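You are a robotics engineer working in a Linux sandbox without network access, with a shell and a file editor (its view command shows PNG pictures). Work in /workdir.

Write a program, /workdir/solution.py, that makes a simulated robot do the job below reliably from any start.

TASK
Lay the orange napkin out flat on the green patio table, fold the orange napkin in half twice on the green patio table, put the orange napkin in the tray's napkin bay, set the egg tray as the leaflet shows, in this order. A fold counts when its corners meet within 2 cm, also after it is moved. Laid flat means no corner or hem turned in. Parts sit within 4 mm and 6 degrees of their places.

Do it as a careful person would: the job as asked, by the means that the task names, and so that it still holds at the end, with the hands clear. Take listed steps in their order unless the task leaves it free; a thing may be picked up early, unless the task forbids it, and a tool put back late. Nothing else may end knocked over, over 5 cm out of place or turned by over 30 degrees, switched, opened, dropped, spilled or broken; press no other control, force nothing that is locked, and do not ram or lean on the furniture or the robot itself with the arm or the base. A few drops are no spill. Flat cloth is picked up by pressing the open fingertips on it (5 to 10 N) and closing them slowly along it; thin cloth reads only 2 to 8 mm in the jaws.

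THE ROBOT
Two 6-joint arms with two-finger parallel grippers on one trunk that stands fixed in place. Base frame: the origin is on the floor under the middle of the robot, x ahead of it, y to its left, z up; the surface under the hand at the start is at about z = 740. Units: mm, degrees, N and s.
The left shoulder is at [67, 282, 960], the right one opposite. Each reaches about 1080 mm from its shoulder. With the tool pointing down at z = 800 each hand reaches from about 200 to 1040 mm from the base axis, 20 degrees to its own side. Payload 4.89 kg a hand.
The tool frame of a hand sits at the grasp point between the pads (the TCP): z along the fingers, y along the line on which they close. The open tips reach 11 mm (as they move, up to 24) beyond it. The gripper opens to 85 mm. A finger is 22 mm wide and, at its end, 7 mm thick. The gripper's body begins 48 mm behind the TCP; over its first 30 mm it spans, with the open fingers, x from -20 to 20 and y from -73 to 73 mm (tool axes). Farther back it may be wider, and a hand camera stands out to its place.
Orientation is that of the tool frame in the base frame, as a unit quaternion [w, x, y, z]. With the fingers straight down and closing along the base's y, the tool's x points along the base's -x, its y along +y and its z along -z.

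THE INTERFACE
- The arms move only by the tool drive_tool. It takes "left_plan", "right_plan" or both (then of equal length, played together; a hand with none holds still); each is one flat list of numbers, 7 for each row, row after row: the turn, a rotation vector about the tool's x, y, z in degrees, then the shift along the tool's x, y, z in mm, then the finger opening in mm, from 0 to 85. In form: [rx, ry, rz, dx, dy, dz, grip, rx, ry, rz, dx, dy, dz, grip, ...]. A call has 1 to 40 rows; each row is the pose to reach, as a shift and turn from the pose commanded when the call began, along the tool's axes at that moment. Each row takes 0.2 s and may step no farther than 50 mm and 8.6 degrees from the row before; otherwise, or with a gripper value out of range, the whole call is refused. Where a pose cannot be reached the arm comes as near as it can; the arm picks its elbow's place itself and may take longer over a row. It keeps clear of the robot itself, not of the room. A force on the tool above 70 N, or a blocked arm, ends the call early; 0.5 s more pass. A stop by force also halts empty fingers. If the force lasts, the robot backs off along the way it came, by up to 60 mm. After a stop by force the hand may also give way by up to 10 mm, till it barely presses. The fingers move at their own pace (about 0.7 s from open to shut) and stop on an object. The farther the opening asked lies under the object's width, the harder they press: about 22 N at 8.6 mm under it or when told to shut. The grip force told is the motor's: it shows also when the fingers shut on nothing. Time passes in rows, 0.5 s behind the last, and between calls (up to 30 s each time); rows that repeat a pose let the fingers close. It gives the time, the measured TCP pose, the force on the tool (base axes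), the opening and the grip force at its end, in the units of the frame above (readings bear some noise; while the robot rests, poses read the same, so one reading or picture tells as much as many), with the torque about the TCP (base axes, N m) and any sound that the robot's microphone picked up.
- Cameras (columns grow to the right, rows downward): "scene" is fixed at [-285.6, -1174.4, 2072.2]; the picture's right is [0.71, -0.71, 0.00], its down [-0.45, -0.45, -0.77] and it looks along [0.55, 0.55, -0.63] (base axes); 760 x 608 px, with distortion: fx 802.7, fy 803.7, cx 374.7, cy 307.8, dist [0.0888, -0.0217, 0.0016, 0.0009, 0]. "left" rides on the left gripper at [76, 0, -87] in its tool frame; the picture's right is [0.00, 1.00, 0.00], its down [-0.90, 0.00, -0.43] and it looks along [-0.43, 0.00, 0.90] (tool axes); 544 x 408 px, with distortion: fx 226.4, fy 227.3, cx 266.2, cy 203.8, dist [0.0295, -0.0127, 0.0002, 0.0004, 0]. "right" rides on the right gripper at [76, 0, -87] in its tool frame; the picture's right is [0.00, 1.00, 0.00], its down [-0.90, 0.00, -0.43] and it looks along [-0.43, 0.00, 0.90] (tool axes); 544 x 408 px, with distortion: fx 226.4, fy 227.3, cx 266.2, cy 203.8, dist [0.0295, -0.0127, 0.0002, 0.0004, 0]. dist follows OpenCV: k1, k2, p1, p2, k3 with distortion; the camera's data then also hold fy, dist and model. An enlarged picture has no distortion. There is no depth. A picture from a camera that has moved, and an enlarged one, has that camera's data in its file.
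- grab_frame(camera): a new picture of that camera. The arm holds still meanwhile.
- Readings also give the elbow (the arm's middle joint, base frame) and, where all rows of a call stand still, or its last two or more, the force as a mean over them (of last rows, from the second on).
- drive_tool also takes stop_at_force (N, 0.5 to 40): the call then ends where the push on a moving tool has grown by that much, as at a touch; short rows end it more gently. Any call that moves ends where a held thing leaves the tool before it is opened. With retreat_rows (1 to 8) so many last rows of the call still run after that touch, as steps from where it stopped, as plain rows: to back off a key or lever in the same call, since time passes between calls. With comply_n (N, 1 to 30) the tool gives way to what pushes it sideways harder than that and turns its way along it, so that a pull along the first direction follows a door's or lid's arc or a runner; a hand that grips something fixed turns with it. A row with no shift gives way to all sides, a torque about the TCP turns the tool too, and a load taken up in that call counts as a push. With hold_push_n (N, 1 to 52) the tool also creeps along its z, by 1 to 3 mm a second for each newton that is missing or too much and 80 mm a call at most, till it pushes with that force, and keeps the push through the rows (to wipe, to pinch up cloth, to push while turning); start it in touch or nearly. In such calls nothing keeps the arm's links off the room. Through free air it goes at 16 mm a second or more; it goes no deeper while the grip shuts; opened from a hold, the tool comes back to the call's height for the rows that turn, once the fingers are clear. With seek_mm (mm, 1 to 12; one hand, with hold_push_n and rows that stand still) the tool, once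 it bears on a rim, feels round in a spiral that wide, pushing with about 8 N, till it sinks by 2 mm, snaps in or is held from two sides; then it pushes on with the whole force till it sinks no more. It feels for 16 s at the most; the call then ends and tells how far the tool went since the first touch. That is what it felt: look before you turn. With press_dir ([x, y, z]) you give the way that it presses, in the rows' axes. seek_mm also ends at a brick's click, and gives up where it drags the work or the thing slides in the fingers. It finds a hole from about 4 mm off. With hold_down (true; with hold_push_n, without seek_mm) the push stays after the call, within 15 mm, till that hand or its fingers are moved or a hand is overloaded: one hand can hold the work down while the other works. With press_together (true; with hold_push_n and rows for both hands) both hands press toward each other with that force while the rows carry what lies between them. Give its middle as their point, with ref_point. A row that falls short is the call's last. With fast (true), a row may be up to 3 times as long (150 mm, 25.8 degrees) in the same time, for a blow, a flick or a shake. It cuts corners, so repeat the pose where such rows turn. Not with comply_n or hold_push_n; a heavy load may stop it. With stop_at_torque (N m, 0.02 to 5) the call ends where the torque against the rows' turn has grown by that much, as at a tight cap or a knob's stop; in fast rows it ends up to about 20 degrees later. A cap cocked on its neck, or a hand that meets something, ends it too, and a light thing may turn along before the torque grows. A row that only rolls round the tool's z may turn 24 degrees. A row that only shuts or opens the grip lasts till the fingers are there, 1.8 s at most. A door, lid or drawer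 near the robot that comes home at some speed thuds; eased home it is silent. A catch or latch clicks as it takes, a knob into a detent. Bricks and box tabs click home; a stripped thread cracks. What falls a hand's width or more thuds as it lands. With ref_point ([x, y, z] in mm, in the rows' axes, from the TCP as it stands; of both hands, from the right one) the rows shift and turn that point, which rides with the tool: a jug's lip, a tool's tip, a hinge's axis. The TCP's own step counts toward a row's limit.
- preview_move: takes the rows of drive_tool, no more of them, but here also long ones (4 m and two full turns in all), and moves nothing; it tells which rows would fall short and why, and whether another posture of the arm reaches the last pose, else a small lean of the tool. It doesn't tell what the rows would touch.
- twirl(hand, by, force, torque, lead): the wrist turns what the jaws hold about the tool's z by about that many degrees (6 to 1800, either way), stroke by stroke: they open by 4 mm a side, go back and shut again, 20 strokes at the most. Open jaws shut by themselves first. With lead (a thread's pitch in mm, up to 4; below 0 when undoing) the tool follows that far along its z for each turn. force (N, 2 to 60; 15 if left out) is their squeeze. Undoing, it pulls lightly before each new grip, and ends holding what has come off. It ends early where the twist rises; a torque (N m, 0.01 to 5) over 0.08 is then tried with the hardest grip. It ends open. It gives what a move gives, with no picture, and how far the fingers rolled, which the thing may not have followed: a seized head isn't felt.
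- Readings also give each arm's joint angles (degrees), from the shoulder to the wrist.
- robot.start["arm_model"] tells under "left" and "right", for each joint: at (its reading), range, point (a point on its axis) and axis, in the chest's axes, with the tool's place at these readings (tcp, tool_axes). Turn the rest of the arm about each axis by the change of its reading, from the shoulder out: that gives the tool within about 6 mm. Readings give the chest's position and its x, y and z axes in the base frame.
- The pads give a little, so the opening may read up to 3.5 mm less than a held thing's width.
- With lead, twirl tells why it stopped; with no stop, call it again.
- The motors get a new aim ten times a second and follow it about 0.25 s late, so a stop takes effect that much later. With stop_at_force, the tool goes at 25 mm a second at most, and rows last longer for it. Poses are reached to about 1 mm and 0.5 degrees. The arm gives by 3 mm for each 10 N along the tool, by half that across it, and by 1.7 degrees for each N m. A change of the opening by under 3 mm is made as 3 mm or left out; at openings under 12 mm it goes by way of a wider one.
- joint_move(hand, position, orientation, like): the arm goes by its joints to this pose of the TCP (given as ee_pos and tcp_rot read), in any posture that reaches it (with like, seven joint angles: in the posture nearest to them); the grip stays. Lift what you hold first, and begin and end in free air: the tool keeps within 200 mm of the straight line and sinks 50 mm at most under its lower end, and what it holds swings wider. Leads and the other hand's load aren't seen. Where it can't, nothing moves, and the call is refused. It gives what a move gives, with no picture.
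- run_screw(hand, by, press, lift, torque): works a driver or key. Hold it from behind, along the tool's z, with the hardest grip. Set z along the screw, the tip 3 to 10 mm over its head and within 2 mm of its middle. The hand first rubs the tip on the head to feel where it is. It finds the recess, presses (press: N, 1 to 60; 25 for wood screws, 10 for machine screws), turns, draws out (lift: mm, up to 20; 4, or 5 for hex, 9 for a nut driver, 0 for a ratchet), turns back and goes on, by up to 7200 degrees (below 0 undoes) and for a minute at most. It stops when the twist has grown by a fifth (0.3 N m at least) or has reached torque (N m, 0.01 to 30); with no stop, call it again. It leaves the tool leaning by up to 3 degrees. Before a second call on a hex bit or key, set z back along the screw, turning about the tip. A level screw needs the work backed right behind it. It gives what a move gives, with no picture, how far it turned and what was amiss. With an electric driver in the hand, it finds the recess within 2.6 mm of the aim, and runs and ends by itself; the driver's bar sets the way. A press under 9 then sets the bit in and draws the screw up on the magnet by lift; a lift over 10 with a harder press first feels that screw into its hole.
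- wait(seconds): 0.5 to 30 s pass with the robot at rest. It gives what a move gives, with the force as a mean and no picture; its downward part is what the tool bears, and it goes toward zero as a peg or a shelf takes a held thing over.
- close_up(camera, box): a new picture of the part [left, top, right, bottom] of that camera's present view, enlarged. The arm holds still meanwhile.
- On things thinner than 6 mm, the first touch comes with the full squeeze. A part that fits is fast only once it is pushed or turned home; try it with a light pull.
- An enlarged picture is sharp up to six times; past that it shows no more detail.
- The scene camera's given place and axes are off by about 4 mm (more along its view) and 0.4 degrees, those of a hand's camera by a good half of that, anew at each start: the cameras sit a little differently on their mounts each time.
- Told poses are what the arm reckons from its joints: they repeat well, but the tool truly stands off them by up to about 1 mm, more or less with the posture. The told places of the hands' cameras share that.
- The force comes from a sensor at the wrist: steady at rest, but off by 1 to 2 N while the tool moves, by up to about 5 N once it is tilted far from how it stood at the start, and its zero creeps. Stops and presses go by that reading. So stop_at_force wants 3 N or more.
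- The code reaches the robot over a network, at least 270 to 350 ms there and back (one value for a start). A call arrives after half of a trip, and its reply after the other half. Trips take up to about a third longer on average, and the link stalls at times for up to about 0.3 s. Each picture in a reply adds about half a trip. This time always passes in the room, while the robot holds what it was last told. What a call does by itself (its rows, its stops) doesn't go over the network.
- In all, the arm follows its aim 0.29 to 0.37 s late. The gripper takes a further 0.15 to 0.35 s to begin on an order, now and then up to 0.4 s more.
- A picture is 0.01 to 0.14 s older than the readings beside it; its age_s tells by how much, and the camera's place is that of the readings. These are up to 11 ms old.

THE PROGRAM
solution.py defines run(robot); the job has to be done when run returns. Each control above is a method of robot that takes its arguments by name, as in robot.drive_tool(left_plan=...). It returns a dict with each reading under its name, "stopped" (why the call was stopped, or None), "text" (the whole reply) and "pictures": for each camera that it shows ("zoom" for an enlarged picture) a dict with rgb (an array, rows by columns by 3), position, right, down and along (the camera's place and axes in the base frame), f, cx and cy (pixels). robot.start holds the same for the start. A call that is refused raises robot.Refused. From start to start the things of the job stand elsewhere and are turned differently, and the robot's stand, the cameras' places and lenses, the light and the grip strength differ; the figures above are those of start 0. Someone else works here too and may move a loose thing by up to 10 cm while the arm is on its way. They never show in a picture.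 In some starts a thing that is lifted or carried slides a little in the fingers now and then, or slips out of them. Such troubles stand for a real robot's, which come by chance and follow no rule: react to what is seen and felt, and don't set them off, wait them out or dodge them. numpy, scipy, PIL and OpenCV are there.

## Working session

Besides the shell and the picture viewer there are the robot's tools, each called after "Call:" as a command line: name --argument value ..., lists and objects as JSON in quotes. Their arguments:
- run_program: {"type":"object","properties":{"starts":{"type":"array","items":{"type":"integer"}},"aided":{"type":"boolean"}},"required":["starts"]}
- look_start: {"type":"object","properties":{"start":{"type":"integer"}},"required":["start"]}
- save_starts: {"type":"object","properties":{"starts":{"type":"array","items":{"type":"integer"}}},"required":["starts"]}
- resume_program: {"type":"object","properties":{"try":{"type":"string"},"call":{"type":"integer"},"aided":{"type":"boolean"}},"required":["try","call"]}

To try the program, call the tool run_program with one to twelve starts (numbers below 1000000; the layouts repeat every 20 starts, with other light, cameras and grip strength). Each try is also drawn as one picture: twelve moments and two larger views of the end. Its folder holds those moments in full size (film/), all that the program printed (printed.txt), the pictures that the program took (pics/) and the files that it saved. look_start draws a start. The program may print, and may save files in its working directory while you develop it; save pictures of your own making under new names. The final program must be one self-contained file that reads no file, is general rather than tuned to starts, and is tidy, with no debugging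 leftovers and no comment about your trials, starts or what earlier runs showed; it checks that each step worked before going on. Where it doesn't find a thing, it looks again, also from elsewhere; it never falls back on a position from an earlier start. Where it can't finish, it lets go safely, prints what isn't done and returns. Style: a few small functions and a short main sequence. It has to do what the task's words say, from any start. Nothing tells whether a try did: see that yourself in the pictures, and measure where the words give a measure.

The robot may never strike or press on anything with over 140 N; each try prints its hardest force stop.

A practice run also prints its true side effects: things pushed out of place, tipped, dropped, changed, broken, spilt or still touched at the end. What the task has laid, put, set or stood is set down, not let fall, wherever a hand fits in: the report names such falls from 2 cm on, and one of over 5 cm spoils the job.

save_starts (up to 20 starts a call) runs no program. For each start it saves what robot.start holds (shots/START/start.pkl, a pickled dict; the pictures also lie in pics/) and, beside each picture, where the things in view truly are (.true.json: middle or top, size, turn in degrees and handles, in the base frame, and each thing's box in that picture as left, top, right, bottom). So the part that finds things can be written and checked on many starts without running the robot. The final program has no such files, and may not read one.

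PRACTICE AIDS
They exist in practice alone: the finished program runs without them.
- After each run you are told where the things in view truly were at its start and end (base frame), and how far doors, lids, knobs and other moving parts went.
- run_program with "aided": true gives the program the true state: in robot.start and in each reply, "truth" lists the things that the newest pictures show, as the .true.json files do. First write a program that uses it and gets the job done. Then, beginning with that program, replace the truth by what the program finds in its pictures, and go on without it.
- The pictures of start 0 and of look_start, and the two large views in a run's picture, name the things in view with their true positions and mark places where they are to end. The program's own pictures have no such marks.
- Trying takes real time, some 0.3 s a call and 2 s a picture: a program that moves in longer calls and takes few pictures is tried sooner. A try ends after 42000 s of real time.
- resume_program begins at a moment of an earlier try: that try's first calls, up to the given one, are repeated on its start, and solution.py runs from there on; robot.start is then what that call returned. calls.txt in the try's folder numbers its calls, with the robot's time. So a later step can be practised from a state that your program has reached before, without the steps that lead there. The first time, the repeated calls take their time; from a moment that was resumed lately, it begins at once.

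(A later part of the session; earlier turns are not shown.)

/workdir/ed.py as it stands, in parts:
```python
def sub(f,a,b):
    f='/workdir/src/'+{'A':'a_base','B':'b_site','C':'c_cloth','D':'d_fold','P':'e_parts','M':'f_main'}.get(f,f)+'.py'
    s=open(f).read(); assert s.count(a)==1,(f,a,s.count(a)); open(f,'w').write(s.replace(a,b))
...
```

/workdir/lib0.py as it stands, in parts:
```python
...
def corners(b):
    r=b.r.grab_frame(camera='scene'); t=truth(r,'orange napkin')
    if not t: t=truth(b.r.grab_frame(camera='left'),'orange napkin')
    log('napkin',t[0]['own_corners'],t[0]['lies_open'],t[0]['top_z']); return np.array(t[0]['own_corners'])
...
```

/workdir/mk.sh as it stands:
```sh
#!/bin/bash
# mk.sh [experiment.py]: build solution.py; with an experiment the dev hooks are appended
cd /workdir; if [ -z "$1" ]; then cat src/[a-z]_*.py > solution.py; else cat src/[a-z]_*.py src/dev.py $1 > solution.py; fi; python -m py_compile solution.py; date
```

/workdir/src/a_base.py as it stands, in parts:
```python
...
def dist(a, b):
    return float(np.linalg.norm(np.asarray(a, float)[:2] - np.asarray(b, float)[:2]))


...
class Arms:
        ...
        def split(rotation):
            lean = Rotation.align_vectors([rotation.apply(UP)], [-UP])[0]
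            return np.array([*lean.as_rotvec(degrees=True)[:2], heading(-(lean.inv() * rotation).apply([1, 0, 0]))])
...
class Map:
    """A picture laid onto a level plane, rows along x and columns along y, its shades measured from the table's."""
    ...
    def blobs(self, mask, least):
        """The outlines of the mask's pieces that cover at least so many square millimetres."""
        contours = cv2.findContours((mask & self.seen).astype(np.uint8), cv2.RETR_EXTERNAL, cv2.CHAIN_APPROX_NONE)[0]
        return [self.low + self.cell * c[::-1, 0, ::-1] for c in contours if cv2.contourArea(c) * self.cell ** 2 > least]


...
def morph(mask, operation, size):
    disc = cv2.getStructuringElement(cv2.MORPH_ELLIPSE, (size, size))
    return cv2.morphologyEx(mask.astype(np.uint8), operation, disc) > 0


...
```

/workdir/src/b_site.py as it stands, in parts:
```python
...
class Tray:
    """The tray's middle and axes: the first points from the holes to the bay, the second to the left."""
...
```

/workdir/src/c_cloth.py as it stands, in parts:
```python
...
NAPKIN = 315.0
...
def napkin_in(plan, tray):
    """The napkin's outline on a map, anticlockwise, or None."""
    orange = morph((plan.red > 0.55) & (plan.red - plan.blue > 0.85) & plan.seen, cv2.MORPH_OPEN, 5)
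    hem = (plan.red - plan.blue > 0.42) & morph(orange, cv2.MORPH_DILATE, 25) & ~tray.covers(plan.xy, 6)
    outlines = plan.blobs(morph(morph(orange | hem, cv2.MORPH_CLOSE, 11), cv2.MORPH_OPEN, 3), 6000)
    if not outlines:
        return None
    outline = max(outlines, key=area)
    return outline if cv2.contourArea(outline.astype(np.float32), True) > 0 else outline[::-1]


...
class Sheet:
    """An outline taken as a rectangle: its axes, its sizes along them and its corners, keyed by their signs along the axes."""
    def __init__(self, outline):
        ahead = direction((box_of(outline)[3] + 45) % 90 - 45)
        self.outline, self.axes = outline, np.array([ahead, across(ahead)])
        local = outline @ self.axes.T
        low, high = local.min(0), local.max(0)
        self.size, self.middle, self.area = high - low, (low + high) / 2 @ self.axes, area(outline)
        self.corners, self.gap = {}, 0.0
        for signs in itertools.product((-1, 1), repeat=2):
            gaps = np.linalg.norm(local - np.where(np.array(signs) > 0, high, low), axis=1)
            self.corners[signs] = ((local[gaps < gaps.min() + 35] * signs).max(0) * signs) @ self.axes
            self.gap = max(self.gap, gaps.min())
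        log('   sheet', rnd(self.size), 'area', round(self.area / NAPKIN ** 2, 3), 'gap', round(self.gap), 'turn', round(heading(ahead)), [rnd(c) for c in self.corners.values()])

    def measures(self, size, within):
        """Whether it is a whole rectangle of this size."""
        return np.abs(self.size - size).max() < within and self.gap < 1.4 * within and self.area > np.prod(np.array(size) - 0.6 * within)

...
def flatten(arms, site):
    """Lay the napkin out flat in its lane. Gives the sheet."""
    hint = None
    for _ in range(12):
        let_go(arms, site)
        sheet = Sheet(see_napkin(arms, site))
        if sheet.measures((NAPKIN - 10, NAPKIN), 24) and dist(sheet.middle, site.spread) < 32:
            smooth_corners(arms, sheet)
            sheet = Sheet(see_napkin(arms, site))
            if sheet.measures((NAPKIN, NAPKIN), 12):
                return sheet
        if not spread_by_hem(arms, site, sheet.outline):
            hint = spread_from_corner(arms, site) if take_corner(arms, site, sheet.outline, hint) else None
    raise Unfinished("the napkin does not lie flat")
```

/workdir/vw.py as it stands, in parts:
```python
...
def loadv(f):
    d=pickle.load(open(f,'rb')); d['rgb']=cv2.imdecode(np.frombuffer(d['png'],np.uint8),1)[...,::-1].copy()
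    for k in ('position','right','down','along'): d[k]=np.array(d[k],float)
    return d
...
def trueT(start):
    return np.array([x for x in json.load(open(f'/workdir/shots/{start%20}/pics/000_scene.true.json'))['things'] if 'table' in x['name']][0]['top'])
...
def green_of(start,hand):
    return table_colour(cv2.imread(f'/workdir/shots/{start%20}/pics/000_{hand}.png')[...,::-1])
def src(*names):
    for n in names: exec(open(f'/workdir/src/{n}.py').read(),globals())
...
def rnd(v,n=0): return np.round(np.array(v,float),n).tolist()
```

```bash
cd /workdir && cat src/e_parts.py
```

```text
# ---------------------------------------------------------------- the parts

class Kind:
    """A round part: its profile, the height at which it is gripped, how far the tips go past that, and how it lies."""

    def __init__(self, colour, profile, grip, past, width, lying):
        self.colour, self.grip, self.past, self.width, self.lying = colour, grip, past, width, lying
        self.height = profile[-1][0]
        self.points = np.array([at(radius * direction(turn), z - grip) for z, radius in profile for turn in range(0, 360, 9)])

    def tilted(self, lean):
        """Its surface points, from the gripping point, when its top leans by a level vector in degrees."""
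        return Rotation.from_rotvec(at(across(lean), 0), degrees=True).apply(self.points)

    def rise(self, tilt):
        """How high its gripping point is when it rests so tilted."""
        return -self.tilted((tilt, 0))[:, 2].min()

    def body(self, xy, floor, tilt=0.0, toward=0.0):
        return self.tilted(tilt * direction(toward)) + at(xy, floor + self.rise(tilt))


EGG = [(28 * (1 - c), 21.2 * s * (1 + 0.15 * c) * (1 + 0.065 * c * c)) for c, s in map(direction, range(0, 181, 10))]
POT = [(0, 15), (35, 15), (46, 12), (52, 7), (54, 2)]
KINDS = {
    "cup": Kind("blue", [(0, 19), (37, 23), (44, 23)], 39, 10, 46, 84),
    "egg": Kind("pale", EGG, 24, 6, 43, 103),
    "honey": Kind("ochre", [(0, 22), (44, 22)], 32, 12, 44, 90),
    "lid": Kind("ochre", [(0, 17), (7, 23), (11, 23), (32, 7)], 26, 7, 15, None),
    "salt": Kind("pale", POT, 32, 12, 30, 90),
    "pepper": Kind("dark", [(z, 0.9 * radius) for z, radius in POT], 32, 12, 30, 90),
}
YAWS = range(-90, 91, 15)
HOLES = {"left": (-72, 69, 20), "right": (-72, -69, 20), "middle": (-78, 0, 23), "front left": (-134, 40, 16), "front right": (-134, -40, 16)}
LEAFLET = [  # part, hole, height of its foot over the tray's floor, yaw of the hand
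    ("cup", "left", 0, 0), ("cup", "right", 0, 0), ("egg", "left", 34, 0), ("egg", "right", 34, 0),
    ("honey", "middle", 0, 90), ("lid", "middle", 37, 90), ("salt", "front left", 0, 0), ("pepper", "front right", 0, 0),
]


def identify(view, thing):
    """Find a thing again in a close view and tell its kind and pose. Gives whether it showed well and in the middle."""
    (z, _, test), floor = COLOURS[thing.colour], thing.floor
    plan = Map(view, thing.xy - 70, thing.xy + 70, z, 0.7)
    outlines = plan.blobs(morph(morph(test(plan), cv2.MORPH_OPEN, 7), cv2.MORPH_CLOSE, 7), 170)
    thing.kind = None
    if not outlines:
        return False
    outline = min(outlines, key=lambda o: dist(o.mean(0), thing.xy) - area(o) ** 0.5 / 2)
    blob, (middle, _, _, turn) = plan.filled(outline), box_of(outline)
    thing.xy, off = middle, dist(middle, thing.xy)
    if off > 16:
        return False

    def shadow(points):
        flat = view["position"][:2] + (points - view["position"])[:, :2] * ((z - view["position"][2]) / (points[:, 2] - view["position"][2]))[:, None]
        return cv2.convexHull(flat.astype(np.float32))[:, 0].astype(float)
    guesses, hollow = [], np.percentile(plan.light[blob], 15) < -0.75
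    for name, kind in KINDS.items():
        poses = [(0, 0)] + [(kind.lying, turn + 90 * k) for k in range(4 if kind.lying else 0)]
        for tilt, toward in poses if kind.colour == thing.colour and not (hollow and name == "lid") else ():
            xy = 2 * middle - box_of(shadow(kind.body(middle, floor, tilt, toward)))[0]
            mask = plan.filled(shadow(kind.body(xy, floor, tilt, toward)))
            guesses.append(((mask & blob).sum() / (mask | blob).sum() + 0.05 * (tilt == 0), name, tilt, (*xy, floor, toward)))
    best = 0.75
    for overlap, name, tilt, start in sorted(guesses, reverse=True)[:3]:
        values, share = fit(view, lambda v: KINDS[name].body(v[:2], v[2], tilt, v[3]), start, (4, 2, 1.2))
        score = overlap + share - abs(values[2] - floor) / 100
        log('   guess', name, tilt, rnd(values, 1), round(overlap, 2), round(share, 2), round(score, 2))
        if score > best:
            best, thing.kind, thing.tilt, thing.xy, thing.toward = score, name, tilt, values[:2], values[3]
    return thing.kind is not None


def best_grasp(site, hand, thing, xy, yaws=YAWS):
    """The yaw and forward lean of the hand that reach a point and leave the fingers most room."""
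    def merit(grasp):
        yaw, lean = grasp
        room = min(site.room(xy + out * direction(yaw + 90), thing) for out in (-48, -34, 34, 48))
        return min(room, 30) - abs(yaw) / 30 - lean / 2 + 5 * min(0, spare_reach(hand, at(xy, 830), tool(yaw, lean, yaw)) - 15)
    return max(itertools.product(yaws, (0, 14, 26)), key=merit)


def look_yaw(site, hand, xy, wanted):
    """A yaw near the wanted one at which a hand that looks down at a point is in reach and short of the leaflet."""
    def cost(yaw):
        tcp = at(xy + 76 * direction(yaw), LOOK_Z)
        return abs(yaw - wanted) / 15 + max(0, tcp[0] - site.front - 435) + max(0, 15 - spare_reach(hand, tcp))
    return min(range(-135, 136, 15), key=cost)


def examine(arms, site, hand, thing, yaw=None):
    """Look at a thing from above, following it if it isn't quite there. Gives its place if it is a part."""
    for _ in range(3):
        before, thing.floor = thing.xy, INSERT_Z - 6 if site.tray.covers(thing.xy) else TABLE_Z
        view = look_down(arms, hand, before, look_yaw(site, hand, before, best_grasp(site, hand, thing, before)[0]) if yaw is None else yaw)
        if identify(view, thing):
            return thing.xy
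        if dist(before, thing.xy) < 8:
            break
    return None


def hand_for(xy):
    return LEFT if xy[1] > -200 and spare_reach(LEFT, at(xy, 830)) > 80 else RIGHT


def find_part(arms, site, name):
    """A loose part of this kind, just measured by the hand that is to take it."""
    for looker, shift in ((None, None), (RIGHT, (0, 0)), (LEFT, (0, 0)), (RIGHT, (70, -150)), (LEFT, (70, 150)), (RIGHT, (-60, 130))):
        if looker:
            site.survey(arms, looker, shift)
        loose = [t for t in site.things if t.colour == KINDS[name].colour and not t.placed and t.kind in (name, None)]
        for thing in sorted(loose, key=lambda t: (t.kind is None, t.likeness.get(name, 0) < 0, -t.xy[1])):
            hand = hand_for(thing.xy)
            if examine(arms, site, hand, thing) is None:
                site.things.remove(thing)
                break
            if thing.kind == name:
                return hand, thing
    raise Unfinished(f"the {name} is not to be seen")


def hold_pose(kind, point, yaw, lean=0.0, back=0.0, grip=None):
    rotation = tool(yaw, lean, yaw)
    return by_tip(point + (kind.past - back) * rotation.apply(UP), rotation, grip, kind.width)


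def withdraw(arms, hand, opening):
    """Open the fingers, draw them back along their length and rise."""
    arms.go(hand, grip=opening)
    clear = arms.position(hand) - 45 * arms.rotation(hand).apply(UP)
    arms.move({hand: (clear, None, None)}, {hand: (at(clear, LOOK_Z), None, None)}, step=30)


def gripped(arms, hand, kind):
    return abs(arms.width(hand) - kind.width + 1.5) < 4.5


def pick(arms, hand, thing, yaw, lean=0.0):
    kind = KINDS[thing.kind]
    point, opening = at(thing.xy, thing.floor + kind.rise(thing.tilt)), kind.width + 18
    above = hold_pose(kind, point, yaw, lean, 45, opening)
    arms.move({hand: (at(above[0], max(above[0][2], LOOK_Z - 15)), above[1], opening)}, {hand: above}, step=30)
    blocked = arms.move(*({hand: hold_pose(kind, point, yaw, lean, back)} for back in (40, 0)), step=5, stop_at_force=5)
    if not blocked:
        arms.go(hand, grip=max(kind.width - 10, 0))
    if blocked or not gripped(arms, hand, kind):
        withdraw(arms, hand, opening)
        return False
    return True


def carry(arms, site, hand, thing, point, yaw, lean=0.0):
    """Take the held part over whatever is in the way to just above a point. Gives whether it is still held."""
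    kind, start = KINDS[thing.kind], arms.position(hand)
    end, rotation, _ = hold_pose(kind, point + 18 * UP, yaw, lean)
    z = max(site.highest(start, end, thing) + kind.grip + 30, end[2], start[2] + 20)
    arms.move({hand: (at(start, z), None, None)}, {hand: (at(end, z), rotation, None)}, {hand: (end, None, None)}, step=28)
    return gripped(arms, hand, kind)


def lower(arms, hand, kind, point, yaw, lean=0.0, beyond=1.0):
    """Lower the held part till it touches or is there. Gives how far above the point it stopped."""
    end, rotation, _ = hold_pose(kind, point, yaw, lean)
    arms.move(*({hand: (at(end, z), rotation, None)} for z in (arms.position(hand)[2] - 1, end[2] - beyond)), step=1.7, stop_at_force=3)
    return arms.position(hand)[2] - end[2]


def put_down(arms, site, hand, thing, spot, tilt, yaw, lean):
    """Set the held part on a spot of the table."""
    kind = KINDS[thing.kind]
    point = at(spot, TABLE_Z + kind.rise(tilt))
    if carry(arms, site, hand, thing, point, yaw, lean):
        lower(arms, hand, kind, point, yaw, lean, 1 if thing.floor == TABLE_Z else 8)
        thing.xy = spot
    withdraw(arms, hand, kind.width + 16)


def shift_part(arms, site, hand, thing, spot):
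    """Move a part to a spot of the table. One that lies is laid with its top to the left."""
    yaw, lean = best_grasp(site, hand, thing, thing.xy, [(thing.toward + 90) % 180 - 90] if thing.tilt else YAWS)
    if thing.tilt:
        end_yaw = wrapped(90 + yaw - thing.toward)
    else:
        end_yaw = yaw if lean else best_grasp(site, hand, thing, spot)[0]
    if pick(arms, hand, thing, yaw, lean):
        put_down(arms, site, hand, thing, spot, thing.tilt, end_yaw, lean)


def stand_up(arms, site, thing):
    """Stand up a part that lies with its top to the left."""
    if pick(arms, LEFT, thing, wrapped(thing.toward + 180), 31):
        put_down(arms, site, LEFT, thing, thing.xy, 0, 90, 31 - thing.tilt)


def clear_lane(arms, site):
    """Move the parts that stand in the napkin's way to the right end of the table."""
    def aside(xy):
        return site.lane - 570 < xy[1] < site.lane - 315 and spare_reach(RIGHT, at(xy, 830)) > 30
    strangers, calibrated = [], False
    for _ in range(14):
        site.survey(arms, RIGHT)
        close = [t for t in site.things if -290 < t.xy[1] - site.lane < 200 and all(dist(t.xy, xy) > 25 for xy in strangers)]
        if not calibrated and site.things:
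            mark = min(site.things, key=lambda t: dist(t.xy, arm_base(RIGHT)) + 500 * (t.colour != "blue"))
            calibrated = calibrate(arms, RIGHT, lambda yaw: examine(arms, site, RIGHT, mark, yaw))
        if not close:
            return
        for thing in sorted(close, key=lambda t: t.xy[1]):
            noted = thing.xy
            if examine(arms, site, RIGHT, thing) is None:
                strangers.append(noted)
                break
            shift_part(arms, site, RIGHT, thing, site.free_spot(thing, thing.xy, 62, aside))
    raise Unfinished("there is no room for the napkin")


def handy_spot(site, thing):
    """A roomy spot in the middle of the table, which both hands reach."""
    def between(xy):
        return hand_for(xy) == LEFT and spare_reach(RIGHT, at(xy, 830)) > 30
    return site.free_spot(thing, np.array([site.front + 130, site.lane - 50]), 110 if thing.tilt else 80, between)


def fetch(arms, site, name):
    """Find a part and make it ready for the left hand: in its reach and, unless it is an egg, upright."""
    for _ in range(8):
        hand, thing = find_part(arms, site, name)
        awkward = thing.tilt and (abs(wrapped(thing.toward - 90)) > 30 or site.room(thing.xy, thing) < 90)
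        if hand == RIGHT or awkward or site.tray.covers(thing.xy):
            shift_part(arms, site, hand, thing, handy_spot(site, thing))
        elif thing.tilt and name != "egg":
            stand_up(arms, site, thing)
        else:
            return thing
    raise Unfinished(f"the {name} could not be picked up")


def see_hole(arms, site, hole, yaw):
    """The exact place of an empty hole, by the edges of its mouth and of its floor, or None."""
    *offset, radius = HOLES[hole]
    xy, score = site.tray.spot(offset), 0
    view = look_down(arms, LEFT, xy, yaw)
    for z in (INSERT_Z, TRAY_FLOOR_Z):
        plan = Map(view, xy - 40, xy + 40, z, 0.2)
        image = np.dstack([plan.red, plan.blue, 0.4 * plan.light])
        for turn in range(0, 360, 5):
            inner, outer = (np.round(140 + r * direction(turn) / 0.2).astype(int) for r in (radius - 0.5, radius + 0.5))
            step = image[inner[0]:, inner[1]:][:121, :121] - image[outer[0]:, outer[1]:][:121, :121]
            score = score + np.minimum(np.linalg.norm(step, axis=2), 0.15)
    found = plan.xy[140:261, 140:261].reshape(-1, 2)[cv2.GaussianBlur(score, (0, 0), 1).argmax()]
    log('   hole', hole, rnd(found, 1), rnd(found - site.tray.middle, 1), round(score.max() / np.median(score), 1))
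    if score.max() < 2.6 * np.median(score):
        return None
    site.tray = Tray(found, heading(site.tray.axes[0]), offset)
    return found


def calibrate_left(arms, site):
    for _ in range(3):
        if calibrate(arms, LEFT, lambda yaw: see_hole(arms, site, "middle", yaw)):
            return
        site.tray = find_tray(arms)[0]
    raise Unfinished("the tray's holes are not to be seen")


def see_placed(arms, name, xy, foot, yaw):
    """The exact place of a part that should stand upright at this place and height, or None."""
    view = look_down(arms, LEFT, xy, yaw)
    values, share = fit(view, lambda v: KINDS[name].body(v[:2], v[2]), (*xy, foot), (4, 2, 1.2))
    log('   placed', name, rnd(values, 1), rnd(values - [*xy, foot], 1), share)
    return values[:2] if share > 0.35 and dist(values, xy) < 3.5 and -22 < values[2] - foot < 9 else None


def see_lean(arms, egg):
    """Measure from two sides how an egg leans in its cup. Gives whether it is there."""
    kind, mount = KINDS["egg"], arms.mount[LEFT]
    point, lean = at(egg.xy, egg.floor + kind.grip), egg.tilt * direction(egg.toward)
    for yaw in (90, 0):
        rotation, side = tool(yaw, 20, yaw), direction(yaw + 90)
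        arms.go(LEFT, point - rotation.apply(mount["position"] + 210 * mount["along"]), rotation, OPEN)
        view = arms.picture(LEFT, box_points(egg.xy - 55, egg.xy + 55, point[2]))
        values, share = fit(view, lambda v: kind.tilted(lean + v[3] * side) + v[:3], (*point, 0), (5, 3, 1.5, 1.2))
        log('   lean', yaw, rnd(values - [*point, 0], 1), share)
        if share < 0.45 or dist(values, point) > 12:
            return False
        lean = lean + values[3] * side
    egg.tilt, egg.toward = np.linalg.norm(lean), heading(lean)
    return True


def straighten(arms, egg):
    """Turn an egg in its cup, grip by grip, till it stands straight. Gives whether it does."""
    kind = KINDS["egg"]
    for _ in range(6):
        if not see_lean(arms, egg):
            return False
        if egg.tilt < 3.5:
            return True
        yaw = (egg.toward + 90) % 180 - 90
        half = min(egg.tilt / 2, 26) * round(direction(yaw) @ direction(egg.toward))
        if pick(arms, LEFT, egg, yaw, -half):
            point = at(egg.xy, egg.floor + kind.grip)
            arms.move(*({LEFT: hold_pose(kind, point + 10 * UP, yaw, lean)} for lean in (-half, half)), step=10)
            lower(arms, LEFT, kind, point, yaw, half, 2)
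            withdraw(arms, LEFT, kind.width + 12)
            egg.tilt -= 2 * abs(half)
    return False


def seat(arms, kind, point, yaw, lean):
    """Lower the held part home; where it meets a rim, lift it and try a little aside. Gives whether it went in."""
    for shift in [(0, 0)] + [1.3 * direction(turn) for turn in (0, 180, 120, 300, 240, 60)]:
        arms.go(LEFT, *hold_pose(kind, point + at(shift, 16), yaw, lean))
        short = lower(arms, LEFT, kind, point + at(shift, 0), yaw, lean)
        log('   lower', round(short, 1), rnd(arms.position(LEFT)[:2] - point[:2], 1))
        if short < 5:
            return True
    return False


def set_part(arms, site, name, hole, rise, yaw, under):
    """Set one part into its hole, or onto the part that is in that hole. Gives the part."""
    kind, foot = KINDS[name], TRAY_FLOOR_Z + rise
    for _ in range(6):
        thing = fetch(arms, site, name)
        xy = see_placed(arms, under.kind, site.tray.spot(HOLES[hole][:2]), TRAY_FLOOR_Z, yaw) if under else see_hole(arms, site, hole, yaw)
        if xy is None:
            site.tray = find_tray(arms)[0]
            continue
        grasp, lean = ((thing.toward, -38), 26) if thing.tilt else (best_grasp(site, LEFT, thing, thing.xy)[:1], 0)
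        point = at(xy, foot + kind.grip)
        if not pick(arms, LEFT, thing, *grasp):
            continue
        if not (carry(arms, site, LEFT, thing, point, yaw, lean) and seat(arms, kind, point, yaw, lean)):
            put_down(arms, site, LEFT, thing, handy_spot(site, thing), thing.tilt, grasp[0], -38 if thing.tilt else 0)
            continue
        withdraw(arms, LEFT, kind.width + 12)
        thing.xy, thing.floor, thing.tilt, thing.toward = xy, foot, max(thing.tilt - 64, 0), yaw
        if straighten(arms, thing) if name == "egg" else see_placed(arms, name, xy, foot, yaw) is not None:
            thing.placed, thing.top = True, foot + kind.height
            return thing
    raise Unfinished(f"the {name} is not in its place")


def set_tray(arms, site):
    site.survey(arms, RIGHT)
    holes = {}
    for name, hole, rise, yaw in LEAFLET:
        holes[hole] = set_part(arms, site, name, hole, rise, yaw, holes.get(hole))
```

```bash
cd /workdir && cat ed.py vw.py && ls /tmp/*.py | head -50 && ls -t v | head
```

```text
def sub(f,a,b):
    f='/workdir/src/'+{'A':'a_base','B':'b_site','C':'c_cloth','D':'d_fold','P':'e_parts','M':'f_main'}.get(f,f)+'.py'
    s=open(f).read(); assert s.count(a)==1,(f,a,s.count(a)); open(f,'w').write(s.replace(a,b))
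def subdef(f,name,new):
    import re
    f='/workdir/src/'+{'A':'a_base','B':'b_site','C':'c_cloth','D':'d_fold','P':'e_parts','M':'f_main'}.get(f,f)+'.py'
    s=open(f).read(); m=re.search(r'^(def|class) '+name+r'\b.*?(?=\n\n\n|\n?\Z)',s,re.S|re.M); assert m,name
    open(f,'w').write(s[:m.start()]+new.strip('\n')+s[m.end():] if new.strip() else s[:m.start()]+s[m.end():].lstrip('\n'))
import pickle,glob,sys
exec(open('/workdir/src/a_base.py').read())
def loadv(f):
    d=pickle.load(open(f,'rb')); d['rgb']=cv2.imdecode(np.frombuffer(d['png'],np.uint8),1)[...,::-1].copy()
    for k in ('position','right','down','along'): d[k]=np.array(d[k],float)
    return d
import json
def trueT(start):
    return np.array([x for x in json.load(open(f'/workdir/shots/{start%20}/pics/000_scene.true.json'))['things'] if 'table' in x['name']][0]['top'])
def save(name,tiles,cols):
    h=max(t.shape[0] for t in tiles); w=max(t.shape[1] for t in tiles); W=np.zeros((h*((len(tiles)+cols-1)//cols),w*cols,3),np.uint8)
    for i,t in enumerate(tiles):
        t=np.clip(t,0,255).astype(np.uint8); t=t if t.ndim==3 else np.dstack([t]*3); W[i//cols*h:i//cols*h+t.shape[0],i%cols*w:i%cols*w+t.shape[1]]=t
    cv2.imwrite(name,W[...,::-1])
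def green_of(start,hand):
    return table_colour(cv2.imread(f'/workdir/shots/{start%20}/pics/000_{hand}.png')[...,::-1])
def src(*names):
    for n in names: exec(open(f'/workdir/src/{n}.py').read(),globals())
def log(*a): pass
def rnd(v,n=0): return np.round(np.array(v,float),n).tolist()
/tmp/a.py
/tmp/h.py
/tmp/k.py
/tmp/k2.py
/tmp/s.py
/tmp/u.py
a.png
d_fold_old.py
c_cloth_old.py
b.png
hand1.jpg
hand0.jpg
scene4.png
scene3.png
scene2.png
scene1.png
```

```bash
cd /workdir && cat /tmp/u.py; echo ------; cat /tmp/s.py; ls runs; ls runs/007 runs/007/* | head -40
```

```text
import ast,builtins,sys
t=ast.parse(open('/workdir/solution.py').read()); d=set(dir(builtins))
for n in ast.walk(t):
    if isinstance(n,(ast.FunctionDef,ast.ClassDef)): d.add(n.name)
    elif isinstance(n,ast.Name) and isinstance(n.ctx,ast.Store): d.add(n.id)
    elif isinstance(n,ast.arg): d.add(n.arg)
    elif isinstance(n,ast.alias): d.add((n.asname or n.name).split('.')[0])
    elif isinstance(n,ast.ExceptHandler) and n.name: d.add(n.name)
u={n.id for n in ast.walk(t) if isinstance(n,ast.Name) and isinstance(n.ctx,ast.Load)}|{n.attr for n in ast.walk(t) if isinstance(n,ast.Attribute)}
print('undefined',{n.id for n in ast.walk(t) if isinstance(n,ast.Name)}-d)
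print('unused',[n.name for n in ast.walk(t) if isinstance(n,(ast.FunctionDef,ast.ClassDef)) and n.name not in u and not n.name.startswith('__')],[x.id for n in t.body if isinstance(n,ast.Assign) for x in ast.walk(n.targets[0]) if isinstance(x,ast.Name) and x.id not in u])
------
exec(open('vw.py').read()); src('b_site')
tiles=[]
for s in (0,1,2,6,7,10,11,12,13,16,18,19):
    T=trueT(s); tray=Tray(T[:2]+[-142,338],0,(0,0)); front,lane=T[0]-355,T[1]+10
    for f in sorted(glob.glob(f'runs/016_start{s}/v*.pkl')):
        d=loadv(f)
        if d['who'][0]!='survey' or d['cam']!='right': continue
        d['green']=green_of(s,'right'); low,high=np.array([[-20,-640],[520,230]])+[front,lane]
        th=[t for t,o in things_in(d,low,high,tray)]; tr=[x for x in d['truth'] if 'tilt' in x and x['centre'][1]<lane+200]
        miss=[(x['name'],rnd(np.array(x['centre'][:2])-[front,lane])) for x in tr if min([dist(t.xy,x['centre']) for t in th]+[99])>15]
        extra=[(t.colour,rnd(t.xy-[front,lane])) for t in th if min(dist(t.xy,x['centre']) for x in tr)>15]
        if miss or extra:
            print(s,f[-7:-4],'miss',miss,'extra',extra)
            if miss and len(tiles)<4 and (not tiles or s!=last): tiles.append(d['rgb']); last=s
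save('v/a.png',tiles,2)
002_start0
003_start0
004_start2
004_start3
004_start5
004_start7
005_start0
005_start13
005_start6
006_start0
006_start10
006_start11
006_start13
006_start19
006_start6
007_start0
007_start10
007_start11
007_start13
007_start19
007_start6
008_start19
009_start10
010_start19
011_start19
012_start19
013_start19
014_start19
015_start19
016_start0
016_start1
016_start10
016_start11
016_start12
016_start13
016_start16
016_start18
016_start19
016_start2
016_start6
016_start7ls: cannot access 'runs/007': No such file or directory
ls: cannot access 'runs/007/*': No such file or directory
```

```bash
cd /workdir && cat > /tmp/e.py <<'EOF'
from ed import *
sub('C','outlines = plan.blobs(morph(morph(orange | hem, cv2.MORPH_CLOSE, 11), cv2.MORPH_OPEN, 3), 6000)','outlines = plan.blobs(morph(morph(orange | hem, cv2.MORPH_CLOSE, 11), cv2.MORPH_ERODE, 3), 6000)')
sub('C','''            self.corners[signs] = ((local[gaps < gaps.min() + 35] * signs).max(0) * signs) @ self.axes
            self.gap = max(self.gap, gaps.min())
''','''            corner = (local[gaps < gaps.min() + 35] * signs).max(0) * signs
            self.corners[signs] = corner @ self.axes
            self.gap = max(self.gap, gaps.min())
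            self.blunt = max(self.blunt, np.linalg.norm(local - corner, axis=1).min())
''')
sub('C','self.corners, self.gap = {}, 0.0','self.corners, self.gap, self.blunt = {}, 0.0, 0.0')
sub('C',"'gap', round(self.gap),","'gap', round(self.gap), 'blunt', round(self.blunt),")
EOF
PYTHONPATH=. python /tmp/e.py; cat > /tmp/n.py <<'EOF'
exec(open('vw.py').read()); src('b_site','c_cloth')
for f in sorted(glob.glob('runs/0*_start*/v*.pkl')):
    if '016_' in f: continue
    d=loadv(f); s=int(f.split('start')[1].split('/')[0])
    nap=[t for t in d.get('truth') or [] if t['name']=='orange napkin']
    if not nap or nap[0]['lies_open']<0.9 or d['position'][2]>1500 or d['position'][2]<1100: continue
    T=trueT(s); tray=Tray(T[:2]+[-142,338],0,(0,0)); front,lane=T[0]-355,T[1]+10
    d['green']=green_of(s,d.get('cam') or 'left')
    o=napkin_in(Map(d,(front-60,lane-330),(front+520,lane+330)),tray)
    if o is None: continue
    sh=Sheet(o); c=np.array(nap[0]['own_corners'])
    print(f[5:],nap[0]['lies_open'],nap[0]['top_z'],rnd(sh.size),round(sh.area/315**2,3),'gap',round(sh.gap),'blunt',round(sh.blunt),[round(min(dist(k,x) for x in c)) for k in sh.corners.values()])
EOF
python /tmp/n.py
```

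```text
007_start0/v054.pkl 0.95 754.0 [319.0, 318.0] 0.953 gap 25 blunt 10 [9, 8, 17, 7]
007_start0/v064.pkl 0.95 755.0 [317.0, 317.0] 0.971 gap 20 blunt 11 [10, 7, 5, 16]
007_start0/v074.pkl 0.97 753.0 [315.0, 319.0] 0.975 gap 15 blunt 7 [6, 7, 10, 7]
007_start10/v028.pkl 0.96 754.0 [318.0, 317.0] 0.972 gap 13 blunt 12 [7, 3, 4, 18]
007_start10/v035.pkl 0.97 754.0 [320.0, 316.0] 0.986 gap 12 blunt 11 [5, 10, 7, 18]
007_start10/v045.pkl 0.98 753.0 [318.0, 321.0] 0.995 gap 16 blunt 9 [3, 10, 11, 11]
007_start13/v050.pkl 0.95 755.0 [313.0, 314.0] 0.951 gap 13 blunt 6 [4, 4, 6, 7]
007_start19/v028.pkl 0.96 755.0 [317.0, 315.0] 0.965 gap 24 blunt 21 [0, 3, 41, 7]
007_start19/v038.pkl 0.96 754.0 [314.0, 318.0] 0.969 gap 16 blunt 6 [2, 2, 7, 16]
007_start6/v066.pkl 0.92 760.0 [311.0, 313.0] 0.901 gap 21 blunt 14 [5, 5, 23, 4]
007_start6/v076.pkl 0.96 754.0 [310.0, 314.0] 0.945 gap 15 blunt 11 [10, 5, 11, 16]
008_start19/v003.pkl 0.93 763.0 [231.0, 232.0] 0.167 gap 124 blunt 76 [159, 30, 23, 168]
009_start10/v003.pkl 0.94 763.0 [325.0, 290.0] 0.472 gap 101 blunt 21 [4, 118, 24, 34]
010_start19/v003.pkl 0.93 763.0 [229.0, 232.0] 0.165 gap 124 blunt 77 [161, 30, 24, 171]
010_start19/v007.pkl 0.96 754.0 [315.0, 318.0] 0.969 gap 16 blunt 8 [3, 2, 7, 17]
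010_start19/v014.pkl 0.98 752.0 [320.0, 317.0] 0.983 gap 10 blunt 5 [3, 3, 5, 9]
011_start19/v003.pkl 0.93 763.0 [229.0, 232.0] 0.165 gap 124 blunt 77 [161, 30, 24, 171]
011_start19/v011.pkl 0.96 764.0 [309.0, 324.0] 0.972 gap 16 blunt 11 [8, 18, 11, 7]
012_start19/v003.pkl 0.93 763.0 [229.0, 232.0] 0.165 gap 124 blunt 77 [161, 30, 24, 171]
012_start19/v065.pkl 0.95 761.0 [313.0, 319.0] 0.955 gap 31 blunt 12 [15, 10, 4, 16]
012_start19/v067.pkl 0.95 761.0 [312.0, 317.0] 0.946 gap 31 blunt 12 [9, 4, 8, 20]
013_start19/v003.pkl 0.93 763.0 [229.0, 232.0] 0.165 gap 124 blunt 77 [161, 30, 24, 171]
013_start19/v010.pkl 0.97 753.0 [317.0, 321.0] 0.987 gap 11 blunt 4 [10, 9, 4, 8]
```

```bash
cd /workdir && cat > /tmp/e.py <<'EOF'
from ed import *
sub('C','return np.abs(self.size - size).max() < within and self.gap < 1.4 * within and self.area > np.prod(np.array(size) - 0.6 * within)',
 'return max(*np.abs(self.size - size), self.gap / 2, self.blunt) < within and self.area > np.prod(np.array(size) - 0.7 * within)')
sub('C','sheet.measures((NAPKIN, NAPKIN), 12)','sheet.measures((NAPKIN, NAPKIN), 13)')
EOF
PYTHONPATH=. python /tmp/e.py; ./mk.sh e12.py; python undef.py
```

```text
undefined set()
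unused ['best_blob', 'force'] ['_slip']
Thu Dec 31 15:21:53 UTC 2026
```

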